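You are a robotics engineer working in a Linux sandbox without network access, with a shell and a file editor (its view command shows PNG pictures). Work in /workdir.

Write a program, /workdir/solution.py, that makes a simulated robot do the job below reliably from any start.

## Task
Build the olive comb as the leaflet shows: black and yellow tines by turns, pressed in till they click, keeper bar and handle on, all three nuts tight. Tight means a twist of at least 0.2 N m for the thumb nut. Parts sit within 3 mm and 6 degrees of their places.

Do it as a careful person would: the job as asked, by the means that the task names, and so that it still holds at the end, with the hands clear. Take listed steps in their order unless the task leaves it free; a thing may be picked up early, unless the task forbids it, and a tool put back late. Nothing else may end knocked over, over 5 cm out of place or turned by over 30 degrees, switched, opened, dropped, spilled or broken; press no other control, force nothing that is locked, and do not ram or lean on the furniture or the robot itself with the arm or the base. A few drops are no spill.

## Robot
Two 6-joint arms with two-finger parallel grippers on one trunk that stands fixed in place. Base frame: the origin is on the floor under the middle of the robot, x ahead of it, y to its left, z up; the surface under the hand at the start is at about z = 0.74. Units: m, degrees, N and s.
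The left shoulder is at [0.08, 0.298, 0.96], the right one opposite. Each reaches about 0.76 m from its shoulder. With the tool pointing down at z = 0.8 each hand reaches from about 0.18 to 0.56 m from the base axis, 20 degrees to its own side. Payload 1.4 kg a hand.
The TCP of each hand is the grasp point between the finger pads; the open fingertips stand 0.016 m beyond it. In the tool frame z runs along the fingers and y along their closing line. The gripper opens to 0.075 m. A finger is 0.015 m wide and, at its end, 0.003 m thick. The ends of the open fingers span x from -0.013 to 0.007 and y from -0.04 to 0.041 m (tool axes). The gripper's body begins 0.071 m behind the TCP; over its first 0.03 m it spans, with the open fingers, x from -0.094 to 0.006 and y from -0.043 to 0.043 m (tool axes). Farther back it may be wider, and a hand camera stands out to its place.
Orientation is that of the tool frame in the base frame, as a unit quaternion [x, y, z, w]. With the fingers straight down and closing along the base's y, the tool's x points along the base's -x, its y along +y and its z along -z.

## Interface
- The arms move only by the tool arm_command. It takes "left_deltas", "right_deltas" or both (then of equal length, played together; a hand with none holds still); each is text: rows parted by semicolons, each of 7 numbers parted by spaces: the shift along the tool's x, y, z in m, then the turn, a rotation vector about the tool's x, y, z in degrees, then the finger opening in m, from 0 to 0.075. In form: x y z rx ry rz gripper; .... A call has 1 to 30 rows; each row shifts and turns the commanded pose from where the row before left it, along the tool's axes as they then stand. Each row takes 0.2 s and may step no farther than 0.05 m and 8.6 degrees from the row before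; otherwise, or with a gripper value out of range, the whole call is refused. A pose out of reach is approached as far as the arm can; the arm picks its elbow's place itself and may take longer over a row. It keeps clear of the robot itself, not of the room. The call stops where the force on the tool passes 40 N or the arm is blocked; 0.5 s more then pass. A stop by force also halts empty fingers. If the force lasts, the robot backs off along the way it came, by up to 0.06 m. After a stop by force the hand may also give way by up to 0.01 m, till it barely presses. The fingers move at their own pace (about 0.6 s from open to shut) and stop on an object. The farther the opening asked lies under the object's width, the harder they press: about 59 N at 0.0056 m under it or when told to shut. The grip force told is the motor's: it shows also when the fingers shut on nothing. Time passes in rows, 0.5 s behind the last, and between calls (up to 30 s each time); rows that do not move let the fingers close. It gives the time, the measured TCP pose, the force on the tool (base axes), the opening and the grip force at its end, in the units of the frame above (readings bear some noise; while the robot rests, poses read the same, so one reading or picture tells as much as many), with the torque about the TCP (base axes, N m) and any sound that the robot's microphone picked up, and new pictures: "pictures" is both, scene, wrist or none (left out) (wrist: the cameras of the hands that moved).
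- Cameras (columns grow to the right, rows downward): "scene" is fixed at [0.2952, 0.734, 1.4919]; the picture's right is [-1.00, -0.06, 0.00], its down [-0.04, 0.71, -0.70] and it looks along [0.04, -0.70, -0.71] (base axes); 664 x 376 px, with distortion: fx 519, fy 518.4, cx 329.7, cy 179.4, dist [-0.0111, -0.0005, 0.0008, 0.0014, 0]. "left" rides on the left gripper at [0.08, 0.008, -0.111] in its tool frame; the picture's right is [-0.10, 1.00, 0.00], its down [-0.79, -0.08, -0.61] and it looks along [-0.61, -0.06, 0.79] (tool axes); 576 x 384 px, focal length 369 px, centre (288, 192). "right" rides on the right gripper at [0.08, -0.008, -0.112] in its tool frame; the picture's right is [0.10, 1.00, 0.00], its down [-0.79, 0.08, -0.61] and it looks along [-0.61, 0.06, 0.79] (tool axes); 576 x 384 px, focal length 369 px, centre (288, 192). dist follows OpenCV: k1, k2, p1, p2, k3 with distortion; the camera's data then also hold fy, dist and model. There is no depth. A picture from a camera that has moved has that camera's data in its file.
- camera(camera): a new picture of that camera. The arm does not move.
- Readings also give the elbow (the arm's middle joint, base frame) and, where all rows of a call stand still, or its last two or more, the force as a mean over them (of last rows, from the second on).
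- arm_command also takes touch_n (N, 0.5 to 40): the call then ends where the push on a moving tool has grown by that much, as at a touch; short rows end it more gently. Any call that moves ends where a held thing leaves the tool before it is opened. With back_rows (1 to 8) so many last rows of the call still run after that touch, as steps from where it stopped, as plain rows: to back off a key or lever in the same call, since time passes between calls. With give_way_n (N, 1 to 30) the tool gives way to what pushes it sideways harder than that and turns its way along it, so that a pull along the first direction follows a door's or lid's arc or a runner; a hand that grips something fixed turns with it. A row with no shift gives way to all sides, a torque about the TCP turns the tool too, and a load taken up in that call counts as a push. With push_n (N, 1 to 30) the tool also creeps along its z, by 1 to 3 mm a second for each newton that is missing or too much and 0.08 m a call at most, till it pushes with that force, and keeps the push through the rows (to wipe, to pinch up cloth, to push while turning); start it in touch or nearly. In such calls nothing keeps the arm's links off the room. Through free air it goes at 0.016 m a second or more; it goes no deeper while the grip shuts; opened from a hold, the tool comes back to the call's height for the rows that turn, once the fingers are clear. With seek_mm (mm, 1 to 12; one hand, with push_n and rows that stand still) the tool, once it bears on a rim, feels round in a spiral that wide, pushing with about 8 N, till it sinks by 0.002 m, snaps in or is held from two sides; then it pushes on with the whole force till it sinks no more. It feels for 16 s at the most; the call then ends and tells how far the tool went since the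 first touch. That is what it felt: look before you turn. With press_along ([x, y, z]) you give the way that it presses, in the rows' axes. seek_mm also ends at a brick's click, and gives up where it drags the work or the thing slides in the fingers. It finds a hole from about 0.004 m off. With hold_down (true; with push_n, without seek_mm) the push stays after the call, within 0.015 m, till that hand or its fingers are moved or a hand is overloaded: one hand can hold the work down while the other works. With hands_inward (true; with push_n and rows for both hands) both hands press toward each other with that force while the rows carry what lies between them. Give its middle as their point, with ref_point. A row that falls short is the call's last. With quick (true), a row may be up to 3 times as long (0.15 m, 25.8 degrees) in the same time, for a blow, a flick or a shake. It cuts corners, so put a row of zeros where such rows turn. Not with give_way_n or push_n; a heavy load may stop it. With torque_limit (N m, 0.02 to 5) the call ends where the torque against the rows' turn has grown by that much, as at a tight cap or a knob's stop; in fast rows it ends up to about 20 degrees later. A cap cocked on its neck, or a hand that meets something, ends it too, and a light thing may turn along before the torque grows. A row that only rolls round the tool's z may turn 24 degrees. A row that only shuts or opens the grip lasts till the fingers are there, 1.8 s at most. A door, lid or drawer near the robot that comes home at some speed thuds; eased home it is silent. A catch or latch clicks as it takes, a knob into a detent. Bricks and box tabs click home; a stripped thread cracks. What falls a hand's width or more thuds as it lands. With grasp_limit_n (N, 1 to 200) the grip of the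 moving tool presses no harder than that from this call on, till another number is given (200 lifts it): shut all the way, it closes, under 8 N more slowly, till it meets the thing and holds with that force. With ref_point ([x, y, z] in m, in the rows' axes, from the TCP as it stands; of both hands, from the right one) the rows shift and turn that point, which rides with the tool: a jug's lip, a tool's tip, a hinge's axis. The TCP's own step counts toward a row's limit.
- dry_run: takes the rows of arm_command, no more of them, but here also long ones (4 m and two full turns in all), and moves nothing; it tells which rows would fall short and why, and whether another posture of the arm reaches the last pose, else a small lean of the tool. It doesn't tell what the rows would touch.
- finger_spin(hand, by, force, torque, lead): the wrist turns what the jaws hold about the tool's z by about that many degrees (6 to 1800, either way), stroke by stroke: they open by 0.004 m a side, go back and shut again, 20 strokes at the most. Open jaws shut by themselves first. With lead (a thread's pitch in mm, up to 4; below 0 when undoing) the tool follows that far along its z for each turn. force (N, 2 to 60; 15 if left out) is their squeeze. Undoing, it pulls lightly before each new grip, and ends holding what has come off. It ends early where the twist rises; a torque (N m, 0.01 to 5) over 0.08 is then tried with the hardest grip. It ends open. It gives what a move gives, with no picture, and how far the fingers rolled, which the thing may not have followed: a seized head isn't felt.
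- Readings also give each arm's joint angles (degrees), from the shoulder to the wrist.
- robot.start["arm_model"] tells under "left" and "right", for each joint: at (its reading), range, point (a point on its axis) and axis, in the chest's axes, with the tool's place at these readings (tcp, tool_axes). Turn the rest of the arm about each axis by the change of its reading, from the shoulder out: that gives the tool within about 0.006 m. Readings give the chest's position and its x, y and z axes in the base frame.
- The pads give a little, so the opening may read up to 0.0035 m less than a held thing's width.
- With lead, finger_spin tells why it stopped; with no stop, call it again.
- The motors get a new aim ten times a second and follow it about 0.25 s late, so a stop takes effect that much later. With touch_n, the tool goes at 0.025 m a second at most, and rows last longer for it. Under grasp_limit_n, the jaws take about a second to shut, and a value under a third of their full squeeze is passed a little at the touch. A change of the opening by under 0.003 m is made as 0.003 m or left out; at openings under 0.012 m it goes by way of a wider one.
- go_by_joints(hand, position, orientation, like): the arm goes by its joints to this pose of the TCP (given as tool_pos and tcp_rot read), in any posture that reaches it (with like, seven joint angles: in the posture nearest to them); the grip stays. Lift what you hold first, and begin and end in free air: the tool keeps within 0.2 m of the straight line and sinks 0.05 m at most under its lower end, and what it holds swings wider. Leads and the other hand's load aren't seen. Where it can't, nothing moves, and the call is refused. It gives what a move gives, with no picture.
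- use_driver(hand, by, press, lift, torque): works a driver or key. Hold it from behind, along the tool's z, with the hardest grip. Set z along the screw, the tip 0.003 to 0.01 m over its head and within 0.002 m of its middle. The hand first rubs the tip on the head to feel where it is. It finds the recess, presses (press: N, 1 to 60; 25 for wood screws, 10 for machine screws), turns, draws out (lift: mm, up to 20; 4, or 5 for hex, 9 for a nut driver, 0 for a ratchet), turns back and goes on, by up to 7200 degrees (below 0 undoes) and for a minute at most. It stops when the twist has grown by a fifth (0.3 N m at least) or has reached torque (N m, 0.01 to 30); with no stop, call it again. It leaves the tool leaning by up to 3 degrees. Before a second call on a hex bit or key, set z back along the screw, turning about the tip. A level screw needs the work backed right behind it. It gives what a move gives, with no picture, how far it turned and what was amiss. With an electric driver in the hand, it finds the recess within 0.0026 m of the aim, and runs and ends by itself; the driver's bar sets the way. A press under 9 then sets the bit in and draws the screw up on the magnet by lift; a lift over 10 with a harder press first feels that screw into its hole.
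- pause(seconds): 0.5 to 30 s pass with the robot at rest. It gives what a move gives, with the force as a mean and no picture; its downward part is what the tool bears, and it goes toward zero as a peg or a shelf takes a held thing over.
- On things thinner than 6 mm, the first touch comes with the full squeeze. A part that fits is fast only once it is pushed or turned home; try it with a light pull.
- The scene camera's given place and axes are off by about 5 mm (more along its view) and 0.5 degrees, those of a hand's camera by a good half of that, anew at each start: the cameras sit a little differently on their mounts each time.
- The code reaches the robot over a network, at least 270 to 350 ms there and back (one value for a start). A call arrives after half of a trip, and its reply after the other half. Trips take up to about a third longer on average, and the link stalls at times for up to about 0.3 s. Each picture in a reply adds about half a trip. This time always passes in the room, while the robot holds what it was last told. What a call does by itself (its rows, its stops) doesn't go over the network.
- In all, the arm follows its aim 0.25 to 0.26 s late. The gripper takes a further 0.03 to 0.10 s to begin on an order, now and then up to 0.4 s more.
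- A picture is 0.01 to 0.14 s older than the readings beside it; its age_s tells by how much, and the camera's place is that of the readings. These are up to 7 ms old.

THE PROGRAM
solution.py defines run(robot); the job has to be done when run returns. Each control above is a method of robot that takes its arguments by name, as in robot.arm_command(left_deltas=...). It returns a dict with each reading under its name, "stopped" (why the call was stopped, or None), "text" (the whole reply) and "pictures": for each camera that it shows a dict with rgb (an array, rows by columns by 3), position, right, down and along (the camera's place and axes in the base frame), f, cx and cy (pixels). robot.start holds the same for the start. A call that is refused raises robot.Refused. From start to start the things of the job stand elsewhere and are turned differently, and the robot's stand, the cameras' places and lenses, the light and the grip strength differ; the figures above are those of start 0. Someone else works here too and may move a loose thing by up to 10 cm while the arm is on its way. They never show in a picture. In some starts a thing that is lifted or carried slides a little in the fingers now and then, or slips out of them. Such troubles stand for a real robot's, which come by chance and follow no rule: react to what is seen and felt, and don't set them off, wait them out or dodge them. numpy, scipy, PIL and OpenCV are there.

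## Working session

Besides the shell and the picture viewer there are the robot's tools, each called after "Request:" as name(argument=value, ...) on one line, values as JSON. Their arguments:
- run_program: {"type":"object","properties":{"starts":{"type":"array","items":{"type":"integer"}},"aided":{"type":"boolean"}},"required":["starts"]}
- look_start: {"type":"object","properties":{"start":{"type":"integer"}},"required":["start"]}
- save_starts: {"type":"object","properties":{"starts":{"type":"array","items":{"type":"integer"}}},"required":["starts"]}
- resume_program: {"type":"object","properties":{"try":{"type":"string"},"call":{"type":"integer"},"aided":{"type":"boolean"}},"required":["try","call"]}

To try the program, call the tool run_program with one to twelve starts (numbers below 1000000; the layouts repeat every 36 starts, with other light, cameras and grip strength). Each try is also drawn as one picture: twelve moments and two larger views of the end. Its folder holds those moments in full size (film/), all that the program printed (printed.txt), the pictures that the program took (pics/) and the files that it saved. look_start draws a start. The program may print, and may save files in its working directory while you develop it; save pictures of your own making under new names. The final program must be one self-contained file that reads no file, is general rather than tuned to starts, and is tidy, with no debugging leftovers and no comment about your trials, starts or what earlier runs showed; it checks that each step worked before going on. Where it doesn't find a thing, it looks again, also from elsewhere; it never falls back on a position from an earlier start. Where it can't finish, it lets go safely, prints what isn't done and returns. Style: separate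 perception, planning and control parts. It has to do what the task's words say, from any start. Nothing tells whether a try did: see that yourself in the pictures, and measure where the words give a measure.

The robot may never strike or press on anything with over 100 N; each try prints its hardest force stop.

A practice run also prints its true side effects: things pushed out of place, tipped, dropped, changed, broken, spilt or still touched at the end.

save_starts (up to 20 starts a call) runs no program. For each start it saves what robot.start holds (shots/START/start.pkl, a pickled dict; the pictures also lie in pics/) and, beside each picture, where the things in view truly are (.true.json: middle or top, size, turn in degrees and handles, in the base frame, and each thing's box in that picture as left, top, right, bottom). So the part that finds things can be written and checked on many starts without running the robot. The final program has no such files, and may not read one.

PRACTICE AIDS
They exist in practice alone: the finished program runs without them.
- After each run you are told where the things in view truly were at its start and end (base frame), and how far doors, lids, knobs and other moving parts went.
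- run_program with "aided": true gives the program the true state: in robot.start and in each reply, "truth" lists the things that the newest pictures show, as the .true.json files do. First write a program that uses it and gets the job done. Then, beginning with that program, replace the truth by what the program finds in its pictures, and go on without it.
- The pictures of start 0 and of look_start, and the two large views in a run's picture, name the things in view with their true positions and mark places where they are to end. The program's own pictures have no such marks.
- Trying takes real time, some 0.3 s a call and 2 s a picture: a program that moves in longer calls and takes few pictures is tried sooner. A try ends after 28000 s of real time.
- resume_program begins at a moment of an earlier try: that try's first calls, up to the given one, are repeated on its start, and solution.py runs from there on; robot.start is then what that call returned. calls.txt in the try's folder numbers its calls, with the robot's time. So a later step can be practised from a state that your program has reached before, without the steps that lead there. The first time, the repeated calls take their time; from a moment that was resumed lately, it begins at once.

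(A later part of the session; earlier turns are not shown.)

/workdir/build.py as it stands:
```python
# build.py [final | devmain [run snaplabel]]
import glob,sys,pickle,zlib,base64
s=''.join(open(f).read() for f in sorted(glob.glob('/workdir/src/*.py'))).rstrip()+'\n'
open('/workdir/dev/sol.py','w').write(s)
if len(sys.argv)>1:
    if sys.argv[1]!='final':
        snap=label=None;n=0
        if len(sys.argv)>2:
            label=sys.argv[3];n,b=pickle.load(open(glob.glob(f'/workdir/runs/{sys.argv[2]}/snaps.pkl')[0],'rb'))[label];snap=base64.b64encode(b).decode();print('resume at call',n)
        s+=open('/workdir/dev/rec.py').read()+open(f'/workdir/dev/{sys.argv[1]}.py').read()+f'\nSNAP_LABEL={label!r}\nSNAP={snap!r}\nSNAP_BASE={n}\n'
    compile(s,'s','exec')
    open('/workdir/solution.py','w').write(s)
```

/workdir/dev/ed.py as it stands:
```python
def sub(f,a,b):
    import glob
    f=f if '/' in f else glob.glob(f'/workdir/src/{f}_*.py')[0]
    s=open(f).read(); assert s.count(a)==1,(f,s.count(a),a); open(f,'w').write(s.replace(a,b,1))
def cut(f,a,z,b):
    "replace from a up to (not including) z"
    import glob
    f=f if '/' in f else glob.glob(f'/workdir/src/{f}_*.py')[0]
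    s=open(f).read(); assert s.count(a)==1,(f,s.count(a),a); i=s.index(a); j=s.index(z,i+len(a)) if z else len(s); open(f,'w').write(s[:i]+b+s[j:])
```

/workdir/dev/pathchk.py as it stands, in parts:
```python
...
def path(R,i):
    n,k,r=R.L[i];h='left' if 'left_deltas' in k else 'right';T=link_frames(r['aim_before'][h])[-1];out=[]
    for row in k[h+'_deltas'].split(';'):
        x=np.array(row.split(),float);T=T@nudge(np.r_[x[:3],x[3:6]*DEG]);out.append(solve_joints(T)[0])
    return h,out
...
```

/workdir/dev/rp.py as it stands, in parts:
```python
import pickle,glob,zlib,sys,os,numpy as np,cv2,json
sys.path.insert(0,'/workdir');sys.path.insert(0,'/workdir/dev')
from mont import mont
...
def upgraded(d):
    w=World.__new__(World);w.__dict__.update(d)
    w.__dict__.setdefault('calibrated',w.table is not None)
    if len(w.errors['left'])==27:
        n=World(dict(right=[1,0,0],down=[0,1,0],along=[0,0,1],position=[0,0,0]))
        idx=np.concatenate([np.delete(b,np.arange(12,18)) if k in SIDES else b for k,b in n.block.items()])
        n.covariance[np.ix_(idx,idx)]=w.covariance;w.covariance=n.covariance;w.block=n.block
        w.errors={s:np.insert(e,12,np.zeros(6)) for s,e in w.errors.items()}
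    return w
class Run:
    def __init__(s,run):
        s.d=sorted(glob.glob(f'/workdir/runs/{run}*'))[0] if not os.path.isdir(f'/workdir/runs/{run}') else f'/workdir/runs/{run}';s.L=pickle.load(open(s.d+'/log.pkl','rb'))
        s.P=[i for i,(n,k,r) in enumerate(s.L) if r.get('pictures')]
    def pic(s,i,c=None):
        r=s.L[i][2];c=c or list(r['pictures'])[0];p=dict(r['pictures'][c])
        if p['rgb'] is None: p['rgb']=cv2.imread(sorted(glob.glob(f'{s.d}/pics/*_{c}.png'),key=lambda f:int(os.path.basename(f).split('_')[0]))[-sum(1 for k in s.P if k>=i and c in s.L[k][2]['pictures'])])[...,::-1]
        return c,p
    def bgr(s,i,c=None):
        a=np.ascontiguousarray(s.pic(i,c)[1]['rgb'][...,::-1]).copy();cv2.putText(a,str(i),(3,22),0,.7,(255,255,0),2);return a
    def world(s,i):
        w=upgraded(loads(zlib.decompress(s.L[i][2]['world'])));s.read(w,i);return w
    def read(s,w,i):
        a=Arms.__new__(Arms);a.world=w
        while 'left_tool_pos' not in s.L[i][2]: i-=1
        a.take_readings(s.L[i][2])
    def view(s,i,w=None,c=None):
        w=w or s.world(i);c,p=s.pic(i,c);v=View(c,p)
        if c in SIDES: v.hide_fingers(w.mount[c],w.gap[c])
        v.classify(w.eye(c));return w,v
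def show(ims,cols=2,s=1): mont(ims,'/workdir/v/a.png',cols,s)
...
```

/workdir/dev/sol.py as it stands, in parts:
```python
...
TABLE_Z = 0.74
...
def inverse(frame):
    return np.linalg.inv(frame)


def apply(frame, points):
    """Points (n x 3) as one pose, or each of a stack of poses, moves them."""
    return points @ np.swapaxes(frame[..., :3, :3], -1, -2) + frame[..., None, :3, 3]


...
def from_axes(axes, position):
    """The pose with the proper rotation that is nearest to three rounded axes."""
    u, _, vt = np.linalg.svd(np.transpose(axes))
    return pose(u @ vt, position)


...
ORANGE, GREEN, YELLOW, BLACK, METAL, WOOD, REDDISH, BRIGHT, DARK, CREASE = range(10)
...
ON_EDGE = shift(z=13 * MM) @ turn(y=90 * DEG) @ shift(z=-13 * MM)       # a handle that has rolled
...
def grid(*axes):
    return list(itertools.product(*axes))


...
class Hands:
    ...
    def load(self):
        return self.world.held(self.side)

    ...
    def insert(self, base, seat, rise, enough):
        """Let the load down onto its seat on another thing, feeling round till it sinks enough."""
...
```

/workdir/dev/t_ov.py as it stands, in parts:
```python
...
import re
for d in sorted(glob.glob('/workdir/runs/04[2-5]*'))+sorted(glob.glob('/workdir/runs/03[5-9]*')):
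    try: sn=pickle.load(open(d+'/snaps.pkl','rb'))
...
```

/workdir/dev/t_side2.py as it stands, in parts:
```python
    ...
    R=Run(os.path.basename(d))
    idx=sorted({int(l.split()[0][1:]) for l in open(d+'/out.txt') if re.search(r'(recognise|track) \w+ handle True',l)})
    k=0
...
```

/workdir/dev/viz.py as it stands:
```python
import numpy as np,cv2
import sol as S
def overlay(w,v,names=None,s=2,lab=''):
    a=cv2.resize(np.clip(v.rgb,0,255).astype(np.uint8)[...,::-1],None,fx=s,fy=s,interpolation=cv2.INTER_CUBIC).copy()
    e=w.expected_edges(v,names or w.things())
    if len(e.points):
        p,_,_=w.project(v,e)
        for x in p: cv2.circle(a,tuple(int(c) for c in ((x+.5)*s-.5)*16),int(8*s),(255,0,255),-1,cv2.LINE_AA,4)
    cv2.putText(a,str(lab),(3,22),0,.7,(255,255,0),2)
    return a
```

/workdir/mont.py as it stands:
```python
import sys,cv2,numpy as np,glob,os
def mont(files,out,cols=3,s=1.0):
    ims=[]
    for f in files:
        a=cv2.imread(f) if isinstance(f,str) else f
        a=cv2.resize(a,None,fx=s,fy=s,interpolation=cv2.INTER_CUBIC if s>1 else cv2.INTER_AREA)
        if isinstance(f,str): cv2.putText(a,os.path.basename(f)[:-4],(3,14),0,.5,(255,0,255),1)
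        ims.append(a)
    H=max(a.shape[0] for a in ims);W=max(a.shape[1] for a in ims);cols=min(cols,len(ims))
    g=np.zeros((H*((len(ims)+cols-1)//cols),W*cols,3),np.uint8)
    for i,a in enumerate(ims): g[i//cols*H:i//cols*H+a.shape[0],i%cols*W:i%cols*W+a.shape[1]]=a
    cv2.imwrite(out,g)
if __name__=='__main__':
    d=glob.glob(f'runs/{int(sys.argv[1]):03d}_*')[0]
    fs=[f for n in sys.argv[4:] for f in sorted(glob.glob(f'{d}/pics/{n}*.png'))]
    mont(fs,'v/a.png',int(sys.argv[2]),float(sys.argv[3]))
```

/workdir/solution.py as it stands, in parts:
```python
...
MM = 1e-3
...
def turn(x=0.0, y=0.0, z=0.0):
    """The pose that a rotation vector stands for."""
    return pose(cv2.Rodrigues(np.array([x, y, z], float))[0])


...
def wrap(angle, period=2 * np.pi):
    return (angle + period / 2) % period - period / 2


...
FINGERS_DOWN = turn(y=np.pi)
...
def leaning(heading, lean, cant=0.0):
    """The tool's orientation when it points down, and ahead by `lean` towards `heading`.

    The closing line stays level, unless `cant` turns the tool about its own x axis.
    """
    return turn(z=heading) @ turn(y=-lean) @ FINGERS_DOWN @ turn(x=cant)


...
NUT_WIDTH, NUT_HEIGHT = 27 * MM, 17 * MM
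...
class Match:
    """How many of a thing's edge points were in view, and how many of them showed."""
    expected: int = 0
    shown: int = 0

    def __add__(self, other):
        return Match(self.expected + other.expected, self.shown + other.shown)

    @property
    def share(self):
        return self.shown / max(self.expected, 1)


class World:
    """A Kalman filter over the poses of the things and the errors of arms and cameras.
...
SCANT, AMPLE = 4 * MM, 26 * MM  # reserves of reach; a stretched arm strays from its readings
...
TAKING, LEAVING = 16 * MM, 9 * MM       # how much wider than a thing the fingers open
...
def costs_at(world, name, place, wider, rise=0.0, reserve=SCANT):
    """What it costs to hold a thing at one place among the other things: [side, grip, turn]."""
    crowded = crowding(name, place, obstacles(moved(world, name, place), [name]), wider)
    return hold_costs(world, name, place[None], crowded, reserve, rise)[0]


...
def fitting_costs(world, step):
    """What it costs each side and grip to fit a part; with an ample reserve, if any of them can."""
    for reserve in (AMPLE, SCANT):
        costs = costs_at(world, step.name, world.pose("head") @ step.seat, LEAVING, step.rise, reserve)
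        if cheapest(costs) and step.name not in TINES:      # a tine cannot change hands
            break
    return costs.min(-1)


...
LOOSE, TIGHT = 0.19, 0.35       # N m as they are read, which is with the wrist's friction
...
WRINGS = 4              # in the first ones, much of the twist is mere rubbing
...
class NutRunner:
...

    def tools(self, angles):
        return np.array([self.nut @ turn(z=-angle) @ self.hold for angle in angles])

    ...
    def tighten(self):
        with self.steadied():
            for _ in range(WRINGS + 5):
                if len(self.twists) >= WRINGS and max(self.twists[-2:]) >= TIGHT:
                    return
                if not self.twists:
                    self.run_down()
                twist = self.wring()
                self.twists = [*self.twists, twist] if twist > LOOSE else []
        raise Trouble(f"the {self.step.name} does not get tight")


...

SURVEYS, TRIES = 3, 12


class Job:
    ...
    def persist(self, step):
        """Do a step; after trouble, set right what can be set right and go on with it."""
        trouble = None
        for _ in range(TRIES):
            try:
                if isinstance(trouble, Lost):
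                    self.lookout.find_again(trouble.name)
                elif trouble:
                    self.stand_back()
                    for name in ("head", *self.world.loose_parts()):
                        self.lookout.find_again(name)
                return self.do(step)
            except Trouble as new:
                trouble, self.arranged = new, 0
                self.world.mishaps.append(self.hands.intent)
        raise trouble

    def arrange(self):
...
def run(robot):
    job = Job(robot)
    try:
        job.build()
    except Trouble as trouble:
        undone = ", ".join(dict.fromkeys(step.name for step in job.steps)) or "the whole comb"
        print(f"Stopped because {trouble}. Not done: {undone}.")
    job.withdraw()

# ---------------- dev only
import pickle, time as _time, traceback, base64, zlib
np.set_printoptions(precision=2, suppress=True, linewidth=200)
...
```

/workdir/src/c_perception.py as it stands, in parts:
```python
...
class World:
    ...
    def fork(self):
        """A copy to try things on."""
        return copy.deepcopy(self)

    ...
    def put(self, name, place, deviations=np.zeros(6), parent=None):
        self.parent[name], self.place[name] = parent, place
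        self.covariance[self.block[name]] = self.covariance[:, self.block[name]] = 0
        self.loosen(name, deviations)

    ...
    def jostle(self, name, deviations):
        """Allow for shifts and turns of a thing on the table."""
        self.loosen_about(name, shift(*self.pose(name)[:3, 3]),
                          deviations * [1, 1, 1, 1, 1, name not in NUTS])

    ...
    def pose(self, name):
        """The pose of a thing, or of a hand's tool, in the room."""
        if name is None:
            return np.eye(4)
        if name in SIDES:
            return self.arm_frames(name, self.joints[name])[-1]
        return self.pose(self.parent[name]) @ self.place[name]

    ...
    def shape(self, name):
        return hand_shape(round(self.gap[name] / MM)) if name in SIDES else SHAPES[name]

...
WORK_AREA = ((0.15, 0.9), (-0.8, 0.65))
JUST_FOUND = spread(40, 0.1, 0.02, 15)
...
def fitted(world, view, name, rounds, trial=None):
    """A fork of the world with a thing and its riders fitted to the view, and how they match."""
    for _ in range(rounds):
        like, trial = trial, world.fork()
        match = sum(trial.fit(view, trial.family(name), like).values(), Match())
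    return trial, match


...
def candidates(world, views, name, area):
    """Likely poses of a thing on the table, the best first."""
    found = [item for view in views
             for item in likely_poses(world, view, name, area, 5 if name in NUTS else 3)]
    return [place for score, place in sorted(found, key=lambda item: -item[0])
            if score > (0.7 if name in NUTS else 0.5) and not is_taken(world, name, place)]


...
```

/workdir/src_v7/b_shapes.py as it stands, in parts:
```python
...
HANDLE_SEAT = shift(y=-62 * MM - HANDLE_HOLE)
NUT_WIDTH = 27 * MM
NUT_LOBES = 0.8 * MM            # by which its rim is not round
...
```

View /workdir/v/a.png

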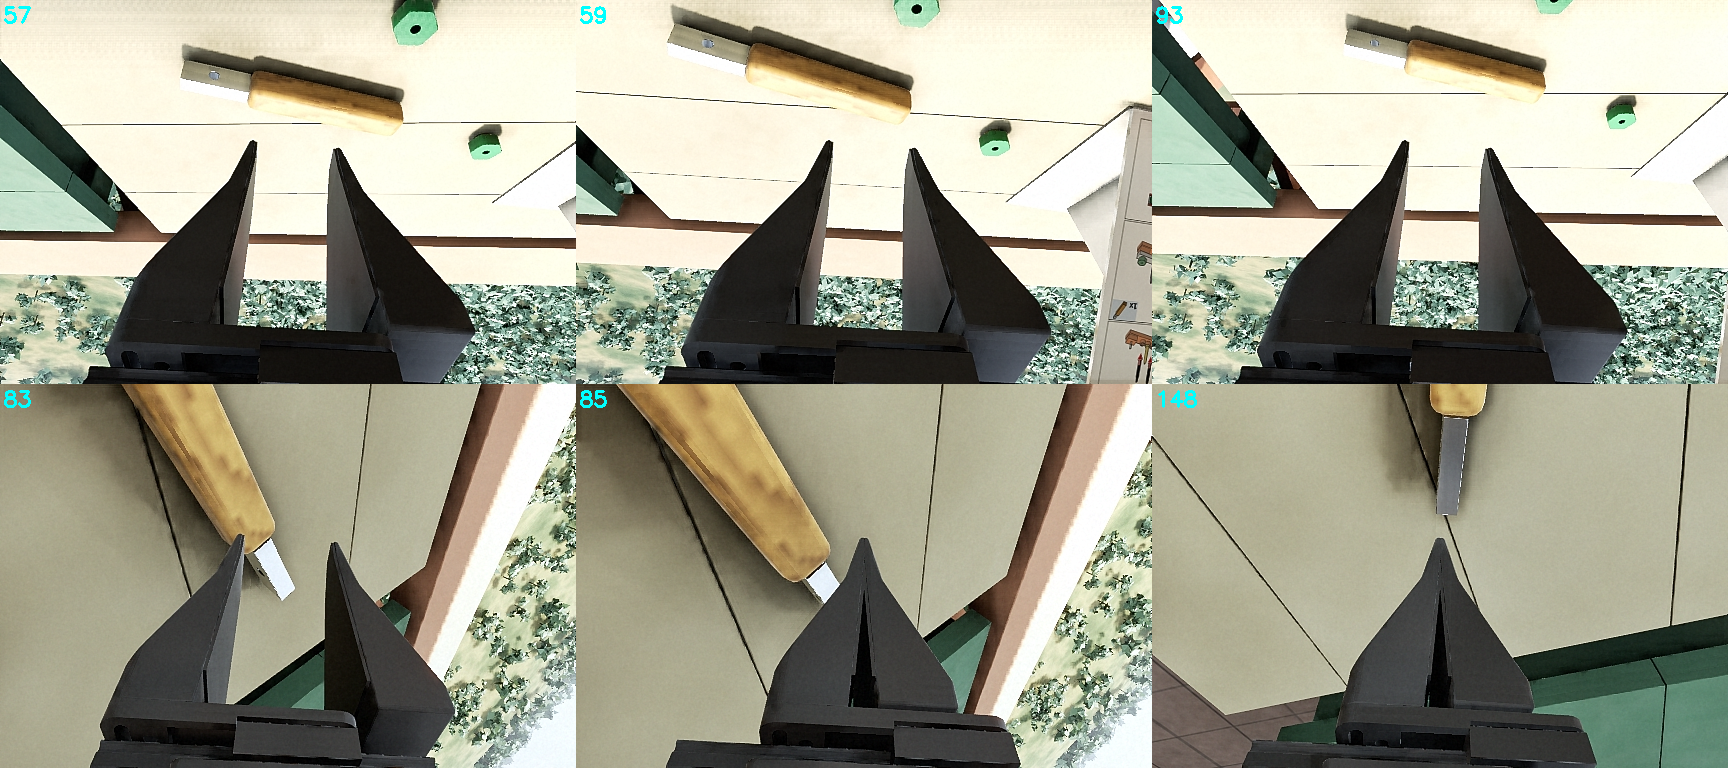

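```bash
cd /workdir && export OMP_NUM_THREADS=1 && python - <<'EOF'
import sys; sys.path.insert(0,'/workdir/dev')
from rp import *
R=Run('053_start1145');ims=[]
for i in (59,21):
    w,v=R.view(i);c=candidates(w,[v],'handle',WORK_AREA)[0]
    t=w.fork();t.put('handle',c@ON_EDGE if i>50 else c);t.jostle('handle',JUST_FOUND);t,m=fitted(t,v,'handle',3);print(m,t.pose('handle')[:3,3])
    ims+=[overlay(t,v,['handle'],2)[:450,100:900],cv2.cvtColor(cv2.resize((v.maps[WOOD]*255).astype(np.uint8),None,fx=2,fy=2),cv2.COLOR_GRAY2BGR)[:450,100:900]]
    if i==59:
        for y in range(40,115,3):
            r,g,b=v.colour[y,250];T=r+g+b+.15;print(y,v.rgb[y,250].round(),'%.2f %.2f'%((r-g)/T,(g-b)/T),v.maps[WOOD][y,250].round(2))
show(ims,2,1)
EOF
```

```text
Match(expected=100, shown=60) [ 0.64 -0.38  0.75]
40 [236. 225. 200.] 0.02 -0.01 0.0
43 [237. 228. 201.] 0.02 -0.00 0.0
46 [242. 232. 206.] 0.02 -0.01 0.0
49 [88. 80. 58.] 0.04 0.05 0.7
52 [75. 68. 51.] 0.04 0.04 0.59
55 [61. 55. 40.] 0.04 0.05 0.62
58 [47. 42. 28.] 0.04 0.06 0.87
61 [26. 21.  9.] 0.07 0.11 1.0
64 [78. 57. 31.] 0.11 0.11 1.0
67 [110.  76.  34.] 0.14 0.14 0.97
70 [123.  86.  41.] 0.14 0.14 1.0
73 [118.  83.  39.] 0.14 0.14 1.0
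76 [110.  77.  35.] 0.14 0.14 0.99
79 [122.  85.  40.] 0.14 0.14 0.98
82 [175. 132.  69.] 0.11 0.12 1.0
85 [216. 174.  99.] 0.09 0.11 1.0
88 [233. 201. 143.] 0.06 0.06 1.0
91 [255. 251. 214.] 0.01 0.01 0.02
94 [254. 249. 213.] 0.02 0.01 0.03
97 [255. 251. 214.] 0.01 0.01 0.02
100 [255. 255. 220.] 0.01 0.00 0.0
103 [254. 253. 215.] 0.01 0.01 0.0
106 [219. 218. 211.] 0.01 -0.03 0.0
109 [254. 253. 239.] 0.01 -0.02 0.0
112 [255. 251. 231.] 0.01 -0.02 0.0
Match(expected=111, shown=100) [ 0.47 -0.28  0.74]
```

View /workdir/v/a.png

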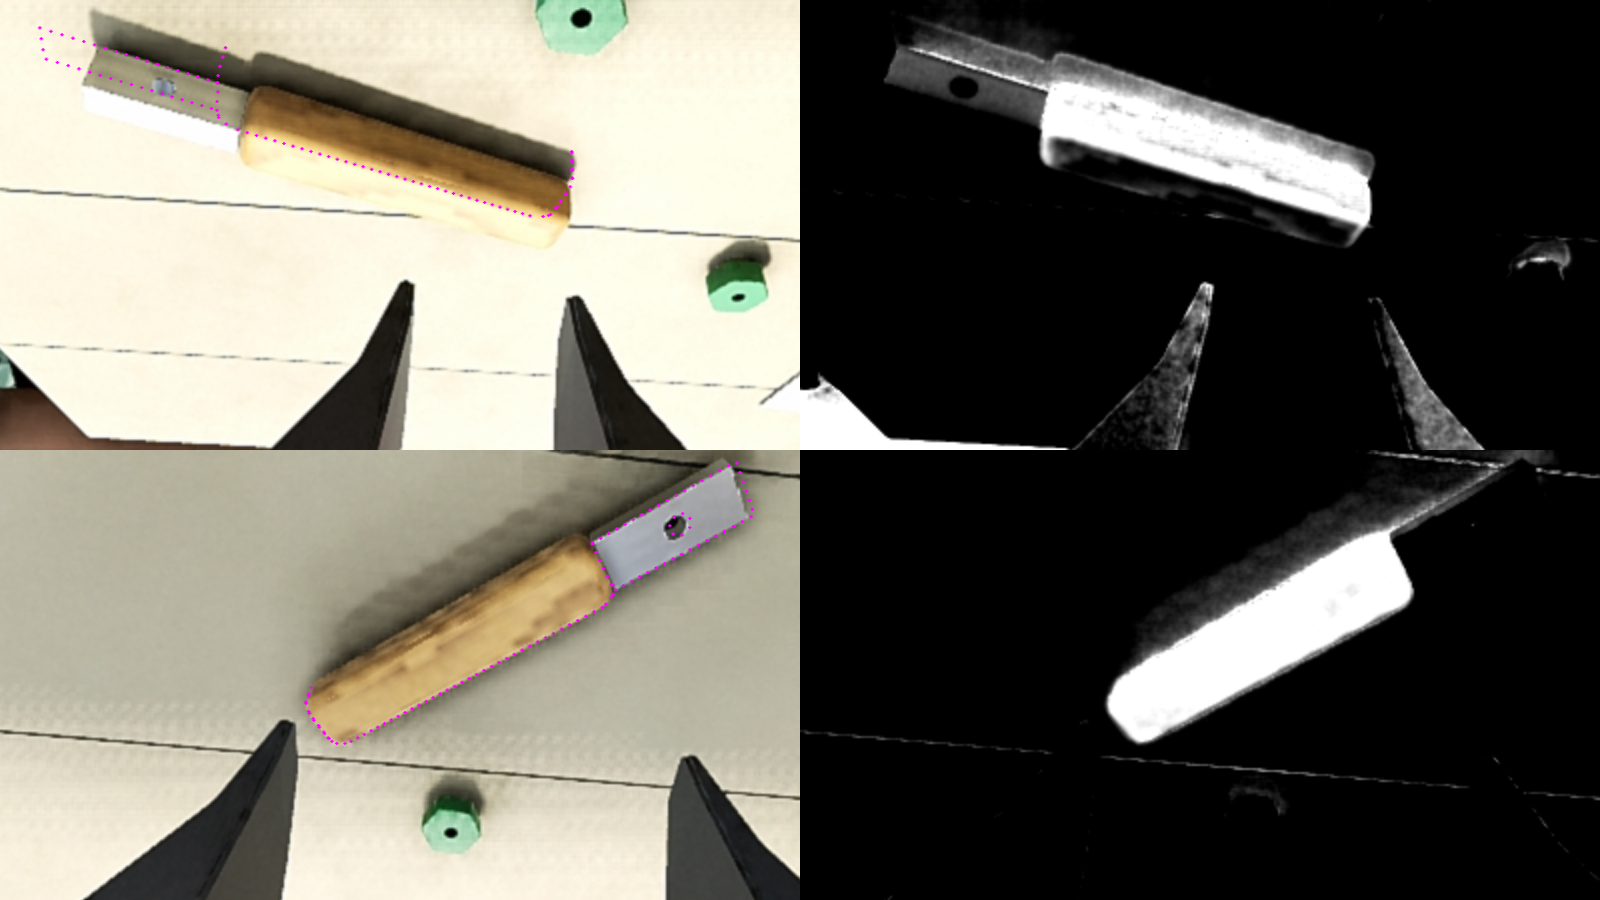

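```bash
cd /workdir && export OMP_NUM_THREADS=1 && ls shots | wc -l && cat > dev/sunny.py <<'EOF'
import sys,re; sys.path.insert(0,'/workdir/dev')
from rp import *
seen={}
for f in glob.glob('/workdir/shots/*/pics/000_scene.png')+sorted(glob.glob('/workdir/runs/*/pics/000_scene.png')):
    s=int(re.search(r'(?:start|shots/)(\d+)',f).group(1))
    if s in seen: continue
    j=json.load(open(f[:-4]+'.json'));im=cv2.imread(f)[...,::-1]
    j=j if 'position' in j else j.get('camera',j)
    eye=from_axes([j[k] for k in('right','down','along')],j['position'])
    spots=np.array(grid(np.arange(0.3,0.75,0.01),np.arange(-0.5,0.4,0.01),[TABLE_Z]));c=apply(inverse(eye),spots);p=(c[:,:2]/c[:,2:]*j['f']+[j['cx'],j['cy']]).astype(int)
    ok=(p[:,0]>=0)&(p[:,1]>=0)&(p[:,0]<im.shape[1])&(p[:,1]<im.shape[0]);v=im[p[ok,1],p[ok,0]]
    seen[s]=((v[:,1]>238).mean(),f)
L=sorted(seen.items(),key=lambda x:-x[1][0]);print(len(L),[(s,round(float(v[0]),2)) for s,v in L[:24]])
ims=[]
for s,(v,f) in L[:16]:
    a=cv2.imread(f);cv2.putText(a,str(s),(3,28),0,1,(255,0,255),2);ims.append(a)
show(ims,4,.6)
EOF
python dev/sunny.py
```

```text
56
108 [(727, 0.66), (372, 0.36), (360, 0.15), (77, 0.15), (22, 0.14), (13, 0.13), (1080, 0.1), (1116, 0.09), (754, 0.09), (1128, 0.09), (391, 0.09), (28, 0.09), (377, 0.08), (204, 0.07), (373, 0.07), (12, 0.07), (214, 0.07), (27, 0.06), (207, 0.06), (744, 0.05), (17, 0.05), (16, 0.04), (11, 0.04), (21, 0.04)]
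```

View /workdir/v/a.png

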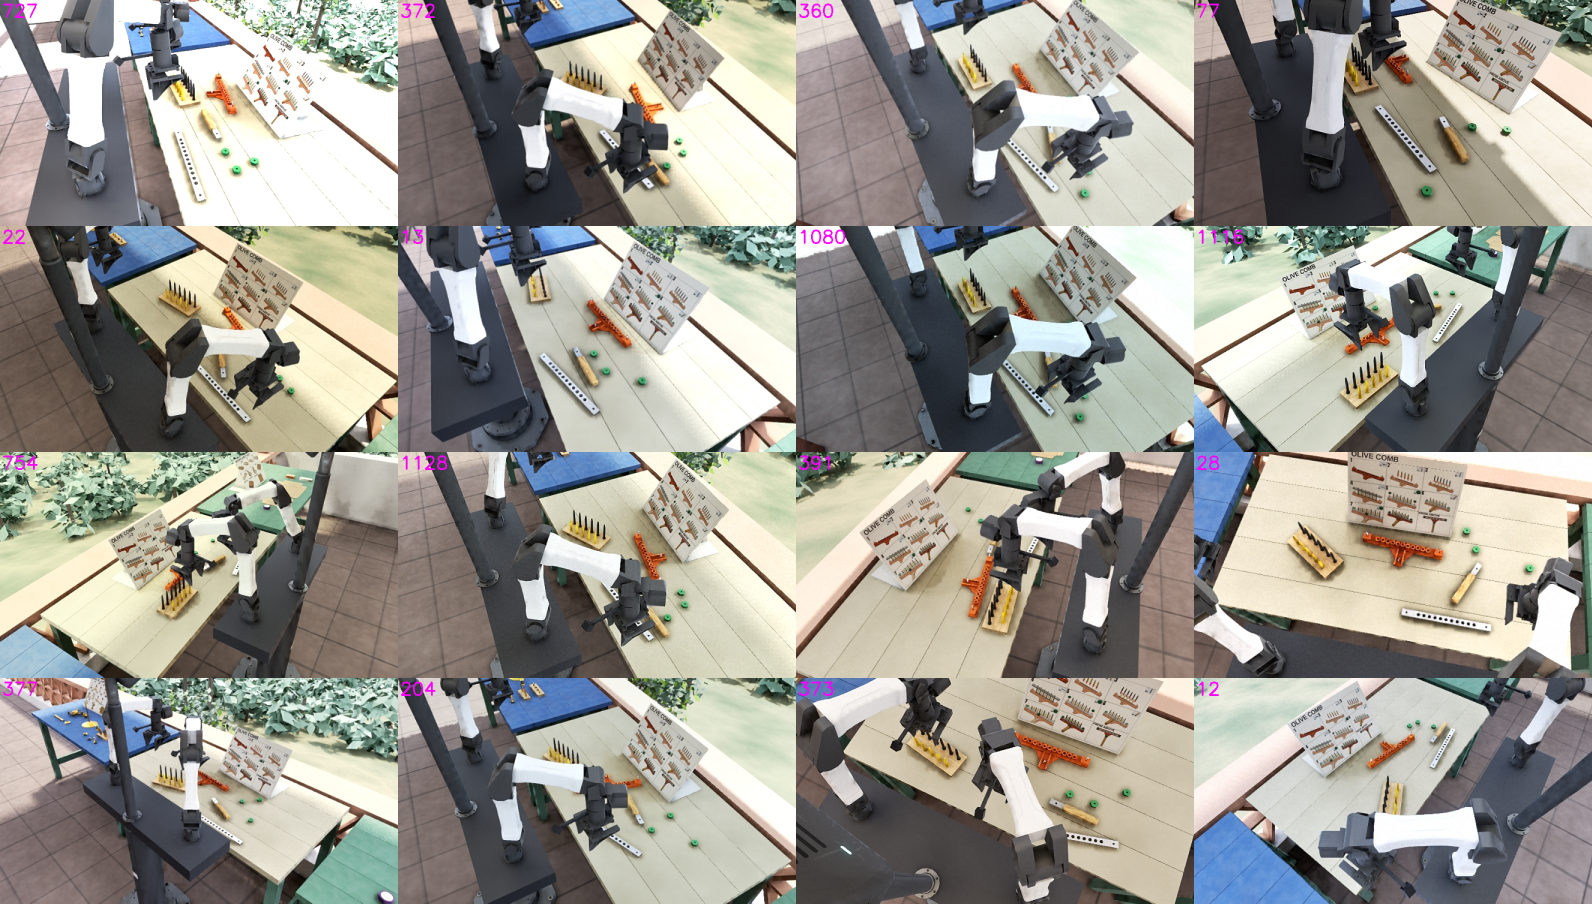

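```bash
cd /workdir && export OMP_NUM_THREADS=1 && cat > dev/woodset.py <<'EOF'
import sys,re; sys.path.insert(0,'/workdir/dev')
from rp import *
out=[]
for d in sorted(glob.glob('/workdir/runs/03[5-9]*')+glob.glob('/workdir/runs/04*')+glob.glob('/workdir/runs/05*')):
    if not os.path.exists(d+'/log.pkl') or not os.path.exists(d+'/out.txt'): continue
    try: R=Run(os.path.basename(d))
    except Exception: continue
    idx=sorted({int(l.split()[0][1:]) for l in open(d+'/out.txt') if re.search(r'(recognise|track) (left|right) handle',l)})
    for i in idx:
        if i not in R.P: continue
        T=[t for t in R.L[i][2].get('truth') or [] if 'handle' in t['name']]
        if not T or abs(T[0]['centre'][2]-0.753)>0.001 or T[0]['tilt']%90: continue
        try: w=R.world(i);c,p=R.pic(i)
        except Exception: continue
        if w.parent.get('handle',1) is not None: continue
        q=apply(inverse(w.eye(c)),np.array([T[0]['centre']])+[0,0,.013])[0];px=(q[:2]/q[2]*p['f']+[p['cx'],p['cy']]).astype(int)
        if not(60<px[0]<520 and 25<px[1]<150): continue
        out.append((os.path.basename(d),i,T[0],p['rgb'][px[1]-8:px[1]+9,px[0]-8:px[0]+9,1].max(),np.median(p['rgb'][max(0,px[1]-50):px[1]+50,px[0]-50:px[0]+50,1])))
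pickle.dump(out,open('/workdir/dev/woodset.pkl','wb'))
print(len(out),len({o[0] for o in out}))
br=sorted(out,key=lambda o:-o[4]);ims=[];cnt={}
for o in br:
    cnt[o[0]]=cnt.get(o[0],0)+1
    if cnt[o[0]]>2: continue
    a=Run(o[0]).bgr(o[1])[:230];cv2.putText(a,o[0]+' %d'%o[4],(70,22),0,.7,(255,0,255),2);ims.append(a)
    if len(ims)==15: break
show(ims,3,.9)
EOF
python dev/woodset.py
```

```text
514 69
```

View /workdir/v/a.png

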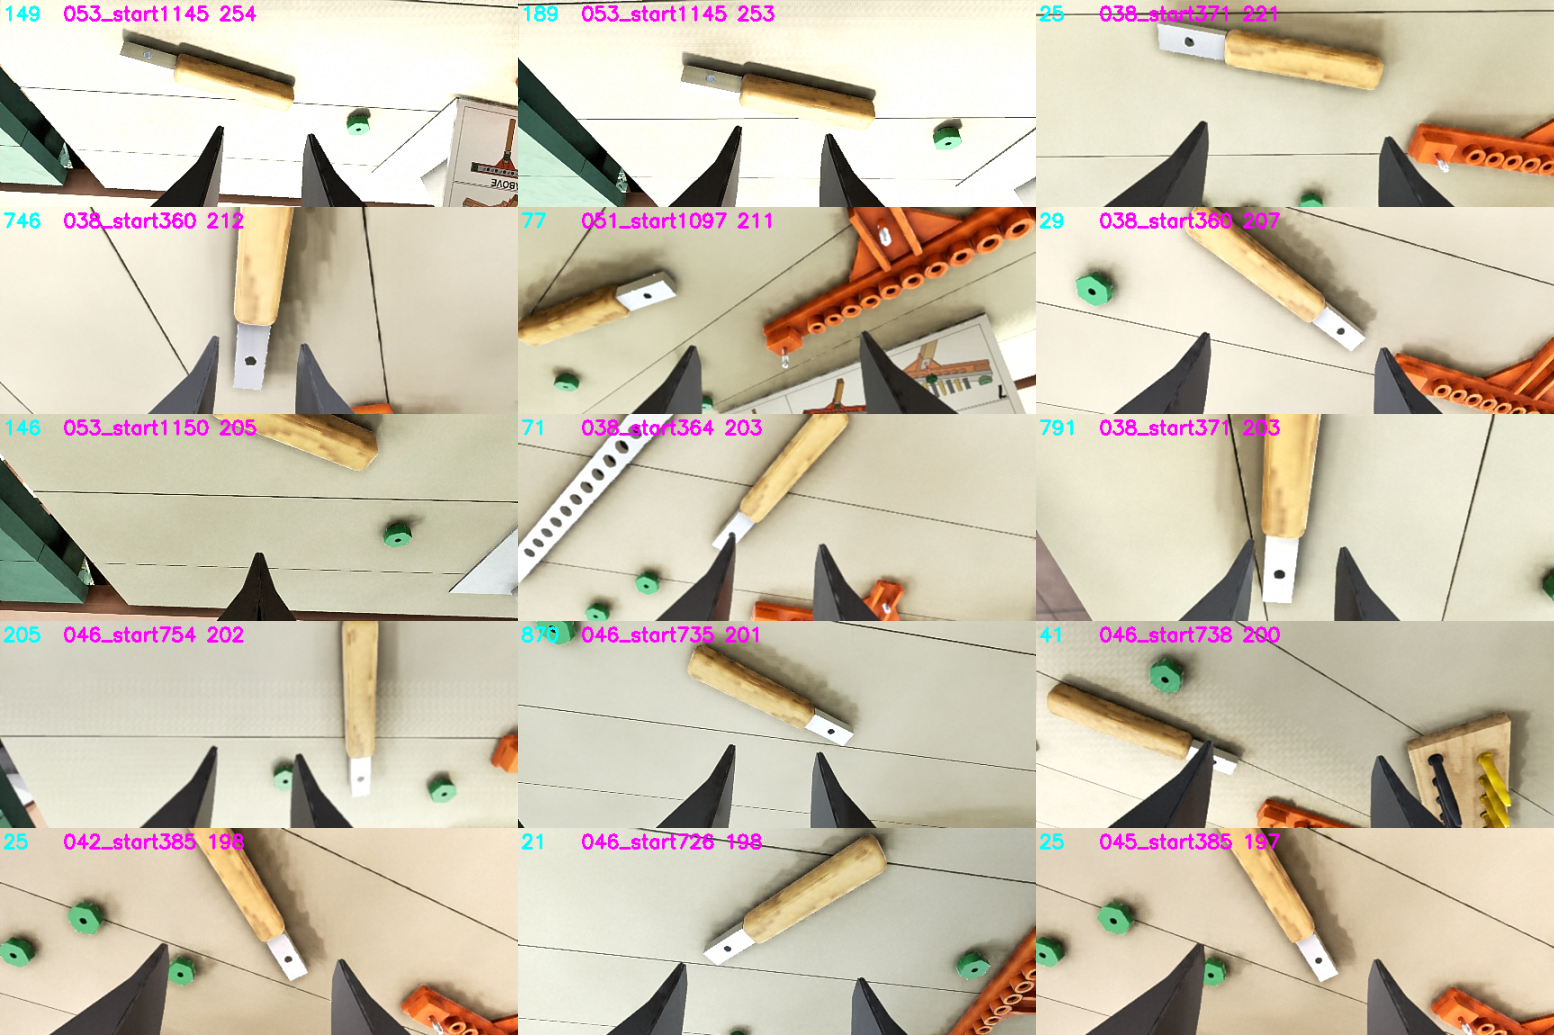

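```bash
cd /workdir && cat src/a_geometry.py; sed -n 1,37p src/b_shapes.py
```

```text
"""Build the olive comb: yellow tines, black tines, keeper bar, two nuts, handle, last nut.

The file has five parts.
  Models      poses, the arm's kinematics and the shapes of the parts
  Perception  fits the shapes to the pictures, and calibrates the arms as it does so
  Planning    grasps, places on the table and collision-free paths
  Control     rows for the arms, with the joints' friction taken out
  Job         the leaflet's steps, each of them checked
Poses are 4 x 4 matrices. Lengths are metres, but the drawings of the shapes are in millimetres.
"""
import contextlib
import copy
import functools
import itertools
from dataclasses import dataclass

import cv2
import numpy as np
from scipy.ndimage import gaussian_filter1d
from scipy.spatial import cKDTree
from scipy.spatial.transform import Rotation

MM = 1e-3
DEG = np.pi / 180
TABLE_Z = 0.74
SIDES = ("left", "right")
OTHER = {"left": "right", "right": "left"}


class Trouble(Exception):
    """A step did not work out."""


class Lost(Trouble):
    """A thing is not where it was taken to be."""

    def __init__(self, name):
        super().__init__(f"the {name} is not where it was")
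        self.name = name


# =============================================================================================
# Models: poses
# =============================================================================================

def pose(rotation=np.eye(3), position=(0, 0, 0)):
    out = np.eye(4)
    out[:3, :3], out[:3, 3] = rotation, position
    return out


def shift(x=0.0, y=0.0, z=0.0):
    return pose(position=(x, y, z))


def turn(x=0.0, y=0.0, z=0.0):
    """The pose that a rotation vector stands for."""
    return pose(cv2.Rodrigues(np.array([x, y, z], float))[0])


def nudge(six):
    """The pose of a shift and a rotation vector."""
    return shift(*six[:3]) @ turn(*six[3:])


def rotation_vector(frame):
    return Rotation.from_matrix(frame[..., :3, :3]).as_rotvec()


def inverse(frame):
    return np.linalg.inv(frame)


def apply(frame, points):
    """Points (n x 3) as one pose, or each of a stack of poses, moves them."""
    return points @ np.swapaxes(frame[..., :3, :3], -1, -2) + frame[..., None, :3, 3]


def length(vectors):
    return np.linalg.norm(vectors, axis=-1)


def unit(vectors):
    return vectors / np.maximum(length(vectors), 1e-12)[..., None]


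def wrap(angle, period=2 * np.pi):
    return (angle + period / 2) % period - period / 2


def on_table(x, y, yaw):
    """One pose, or a stack of poses, flat on the table."""
    x, y, yaw = np.broadcast_arrays(x, y, yaw)
    out = np.zeros(x.shape + (4, 4)) + shift(z=TABLE_Z)
    out[..., 0, 0] = out[..., 1, 1] = np.cos(yaw)
    out[..., 1, 0], out[..., 0, 1] = np.sin(yaw), -np.sin(yaw)
    out[..., 0, 3], out[..., 1, 3] = x, y
    return out


def yaw_of(frame):
    return np.arctan2(frame[..., 1, 0], frame[..., 0, 0])


def tilt_of(frame):
    return np.arccos(np.clip(frame[..., 2, 2], -1, 1))


def between(start, end, shares):
    """Poses along the straight way from one pose to another."""
    spin = rotation_vector(inverse(start) @ end)
    way = end[:3, 3] - start[:3, 3]
    return np.array([shift(*(way * s)) @ start @ turn(*(spin * s)) for s in shares])


def hinge_twists(points, axes):
    """The twists (6 x n: velocity at the origin, spin) of unit turns about lines."""
    return np.c_[np.cross(points, axes), axes].T


def frame_twists(frame):
    """The twists (6 x 6) of unit shifts along, and unit turns about, a frame's axes."""
    shifts = np.vstack([frame[:3, :3], np.zeros((3, 3))])
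    return np.hstack([shifts, hinge_twists(frame[:3, 3], frame[:3, :3].T)])


def from_axes(axes, position):
    """The pose with the proper rotation that is nearest to three rounded axes."""
    u, _, vt = np.linalg.svd(np.transpose(axes))
    return pose(u @ vt, position)


# =============================================================================================
# Models: the arm
# =============================================================================================

ARM_BASE = {"left": shift(0.06, 0.3, 0.96), "right": shift(0.06, -0.3, 0.96)}
READING_SIGNS = {"left": np.array([-1, 1, 1, 1, 1, 1]), "right": np.array([1, 1, 1, 1, -1, -1])}
READING_ZEROS = np.array([0, 0, 90, 90, 90, 0])
JOINT_LOW = np.array([-120, -60, -88, -178, -88, -118]) * DEG
JOINT_HIGH = np.array([120, 118, 85, -2, 88, 118]) * DEG
JOINT_AXES = np.array([[0, 0, 1], [0, 1, 0], [0, 1, 0], [0, 1, 0], [1, 0, 0], [0, 0, 1.0]])
LINKS = np.array([[0, 0, 0], [20, 0, 0], [0, 0, 264], [245, 0, 60], [0, 0, -74], [0, 0, 0]]) * MM
LINK_SHIFTS = [shift(*link) for link in LINKS]
JOINT_SPINS = [np.pad(np.cross(np.eye(3), axis), (0, 1)) for axis in JOINT_AXES]
FINGERS_DOWN = turn(y=np.pi)
WRIST_TO_TOOL = FINGERS_DOWN @ shift(0.044, 0, 0.1663)
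CAMERA_MOUNT = {
    "left": from_axes([[-0.0974, 0.9953, 0], [-0.7872, -0.077, -0.6119], [-0.609, -0.0597, 0.791]],
                      (0.0802, 0.0081, -0.1118)),
    "right": from_axes([[0.0974, 0.9953, 0], [-0.7872, 0.077, -0.6119], [-0.609, 0.0597, 0.791]],
                       (0.0802, -0.0081, -0.1118)),
}


def link_frames(joints):
    """The frames after each joint, and then the tool's, from the arm's base."""
    frames = [np.eye(4)]
    angles = np.moveaxis(joints, -1, 0)[..., None, None]
    for link, spin, sine, cosine in zip(LINK_SHIFTS, JOINT_SPINS, np.sin(angles), np.cos(angles)):
        frames.append(frames[-1] @ (link + sine * spin + (1 - cosine) * (spin @ spin)))
    return np.array(frames[1:] + [frames[-1] @ WRIST_TO_TOOL])


def joint_twists(frames):
    axes = np.einsum("nij,nj->ni", frames[:6, :3, :3], JOINT_AXES)
    return hinge_twists(frames[:6, :3, 3], axes)


def solve_joints(tools):
    """Joint angles for tool poses (from the arm's base), and the reach that is left over."""
    wrist = tools @ inverse(WRIST_TO_TOOL)
    x, y, z = np.moveaxis(wrist[..., :3, 3], -1, 0)
    swing = np.arctan2(y, x)
    rest = on_table(0, 0, -swing)[..., :3, :3] @ wrist[..., :3, :3]
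    pitch = np.arctan2(rest[..., 0, 2], rest[..., 2, 2])
    sway = -np.arcsin(np.clip(rest[..., 1, 2], -1, 1))
    roll = np.arctan2(rest[..., 1, 0], rest[..., 1, 1])
    ahead = np.hypot(x, y) - LINKS[1, 0] - LINKS[4, 2] * np.sin(pitch)
    up = z - LINKS[4, 2] * np.cos(pitch)
    upper, fore, span = length(LINKS[2]), length(LINKS[3]), np.hypot(ahead, up)
    bend = np.arccos(np.clip((span**2 - upper**2 - fore**2) / (2 * upper * fore), -1, 1))
    shoulder = np.arctan2(ahead, up) - np.arctan2(fore * np.sin(bend), upper + fore * np.cos(bend))
    elbow = bend - np.arctan2(LINKS[3, 0], LINKS[3, 2])
    joints = np.stack([swing, shoulder, elbow, pitch - shoulder - elbow, sway, roll], -1)
    return joints, upper + fore - span


def sag_loads(joints):
    """Roughly the torques (N m) of the arm's own weight on shoulder and elbow."""
    shoulder, elbow = joints[..., 1], joints[..., 2]
    on_elbow = 4.2 * np.cos(shoulder + elbow - 0.24)
    return np.stack([7.2 * np.sin(shoulder) + on_elbow, on_elbow], -1)


def stretch(joints):
    """Zero while the elbow is well bent, and one when it is nearly straight."""
    return np.interp(joints[..., 2:3], [-58 * DEG, -34 * DEG], [1, 0])


def leaning(heading, lean, cant=0.0):
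    """The tool's orientation when it points down, and ahead by `lean` towards `heading`.

    The closing line stays level, unless `cant` turns the tool about its own x axis.
    """
    return turn(z=heading) @ turn(y=-lean) @ FINGERS_DOWN @ turn(x=cant)


# =============================================================================================
# Models: the shapes of the parts
# =============================================================================================

ORANGE, GREEN, YELLOW, BLACK, METAL, WOOD, REDDISH, BRIGHT, DARK, CREASE = range(10)
PLAIN = -1                      # hides what lies behind it, but its own edges are not used

SOCKET_TOP = 24 * MM
SOCKET_X = np.arange(-5, 6) * 20 * MM
RACK_TOP = 16 * MM
TINE_PEG = 11 * MM              # a tine's origin is under its collar, above the peg
TINE_HEIGHT = {BLACK: 88 * MM, YELLOW: 66 * MM}
RACK_SLOTS = {BLACK: [shift((i - 2.5) * 36 * MM, 24 * MM, RACK_TOP) for i in range(6)],
              YELLOW: [shift((i - 2) * 36 * MM, -24 * MM, RACK_TOP) for i in range(5)]}
BAR_SEAT = shift(z=28 * MM)
HANDLE_HOLE = 68 * MM           # from the handle's middle, along its y
ON_EDGE = shift(z=13 * MM) @ turn(y=90 * DEG) @ shift(z=-13 * MM)       # a handle that has rolled
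TOPPLING = shift(z=19 * MM) @ turn(y=28 * DEG) @ shift(z=-13 * MM)      # let go so, it falls flat
HANDLE_SEAT = shift(y=-62 * MM - HANDLE_HOLE)
NUT_WIDTH, NUT_HEIGHT = 27 * MM, 17 * MM
NUT_LOBES = 0.8 * MM            # by which its rim is not round
PITCH = 1 * MM


@dataclass(frozen=True)
class Stud:
    """A stud in the head's frame: its place, its top and the face that its nut bears on."""
    x: float
    y: float
    top: float
    seat: float
    heading: float = 0.0    # of the part that the nut clamps


BAR_STUDS = (Stud(143 * MM, 0, 53 * MM, 40 * MM), Stud(-143 * MM, 0, 53 * MM, 40 * MM))
HANDLE_STUD = Stud(0, -62 * MM, 31.5 * MM, 19 * MM, 90 * DEG)
```

```bash
cd /workdir && export OMP_NUM_THREADS=1 && cat > /tmp/e4.py <<'EOF'
import sys; sys.path.insert(0,'/workdir/dev')
from ed import *
cut('a','def tilt_of','def between','')
sub('a','''def wrap(angle, period=2 * np.pi):
    return (angle + period / 2) % period - period / 2
''','''def wrap(angle):
    return (angle + np.pi) % (2 * np.pi) - np.pi
''')
cut('a','def leaning(',None,'''def leaning(heading, lean):
    """The tool's orientation when it points down, and ahead by `lean` towards `heading`."""
    return turn(z=heading) @ turn(y=-lean) @ FINGERS_DOWN


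''')
sub('g','SURVEYS, TRIES = 3, 12\n','SURVEYS, TRIES = 3, 12      # a try counts twice if it fails with all things in their places\n')
sub('g','''        trouble = None
        for _ in range(TRIES):
''','''        trouble, tries = None, 0
        while tries < TRIES:
''')
sub('g','''                self.world.mishaps.append(self.hands.intent)
''','''                self.world.mishaps.append(self.hands.intent)
                tries += 1 if isinstance(trouble, Lost) else 2
''')
sub('g','''        print(f"Stopped because {trouble}. Not done: {undone}.")
''','''        print(f"Stopped because {trouble}. Not done: {undone}.")
    else:
        twists = ", ".join(f"{runner.borne:.2f}" for runner in job.runners.values())
        print(f"The comb is built. Twists on its nuts, as read at the wrist: {twists} N m.")
''')
sub('g','''    def tools(self, angles):
''','''    @property
    def borne(self):
        return max(self.twists[-2:])

    def tools(self, angles):
''')
sub('g','len(self.twists) >= WRINGS and max(self.twists[-2:]) >= TIGHT','len(self.twists) >= WRINGS and self.borne >= TIGHT')
EOF
python /tmp/e4.py; python build.py final; cat > dev/unused.py <<'EOF'
import ast,re,collections
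s=open('/workdir/solution.py').read();t=ast.parse(s)
c=collections.Counter()
defs=set()
for n in ast.walk(t):
    if isinstance(n,ast.Name):
        if isinstance(n.ctx,ast.Load): c[n.id]+=1
        else: defs.add(n.id)
    elif isinstance(n,ast.Attribute):
        if isinstance(n.ctx,ast.Load): c[n.attr]+=1
        else: defs.add(n.attr)
    elif isinstance(n,(ast.FunctionDef,ast.ClassDef)): defs.add(n.name)
    elif isinstance(n,ast.alias): defs.add((n.asname or n.name))
print('unused',[d for d in defs if not c[d]])
for f in ast.walk(t):
    if isinstance(f,ast.FunctionDef):
        used={n.id for n in ast.walk(f) if isinstance(n,ast.Name) and isinstance(n.ctx,ast.Load)}
        un=[a.arg for a in f.args.args if a.arg not in used and a.arg!='self']+[n.id for n in ast.walk(f) if isinstance(n,ast.Name) and n.id not in used and n.id!='_']
        if un: print(f.name,un)
import builtins
args={a.arg for n in ast.walk(t) if isinstance(n,ast.arguments) for a in n.args+[x for x in (n.vararg,n.kwarg) if x]}|{n.name for n in ast.walk(t) if isinstance(n,ast.ExceptHandler)}
print('undefined',{n.id for n in ast.walk(t) if isinstance(n,ast.Name)}-defs-args-set(dir(builtins)))
for i,l in enumerate(s.split('\n')):
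    if len(l)>102 or l!=l.rstrip(): print(i+1,len(l),l)
print(re.findall(r'\n{4,}.*',s))
EOF
python dev/unused.py; grep -n "wrap(.*,.*)" solution.py; grep -n "leaning(.*,.*,.*)" solution.py | head
```

```text
unused ['__add__', 'NUT_HEIGHT', 'run', '_']
undefined set()
1786 103         costs = costs_at(world, step.name, world.pose("head") @ step.seat, LEAVING, step.rise, reserve)
[]
1044:               & (abs(wrap(places[:, 2] - best[2])) < 30 * DEG)] = -1
1357:        tool = (shift(*point) @ leaning(bearing(side, point) + roll, lean * DEG)
```

```bash
cd /workdir && export OMP_NUM_THREADS=1 && cat > /tmp/e5.py <<'EOF'
import sys; sys.path.insert(0,'/workdir/dev')
from ed import *
sub('b','NUT_WIDTH, NUT_HEIGHT = 27 * MM, 17 * MM','NUT_WIDTH = 27 * MM')
sub('e','''    for reserve in (AMPLE, SCANT):
        costs = costs_at(world, step.name, world.pose("head") @ step.seat, LEAVING, step.rise, reserve)
''','''    seat = world.pose("head") @ step.seat
    for reserve in (AMPLE, SCANT):
        costs = costs_at(world, step.name, seat, LEAVING, step.rise, reserve)
''')
EOF
python /tmp/e5.py; python build.py final; python dev/unused.py; rm -rf src_v11; cp -r src src_v11; cp solution.py final_v11.py; python -c "import solution"; md5sum solution.py
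```

```text
unused ['__add__', '_', 'run']
undefined set()
[]
0c85715aba093041b51d677fdef6882f  solution.py
```

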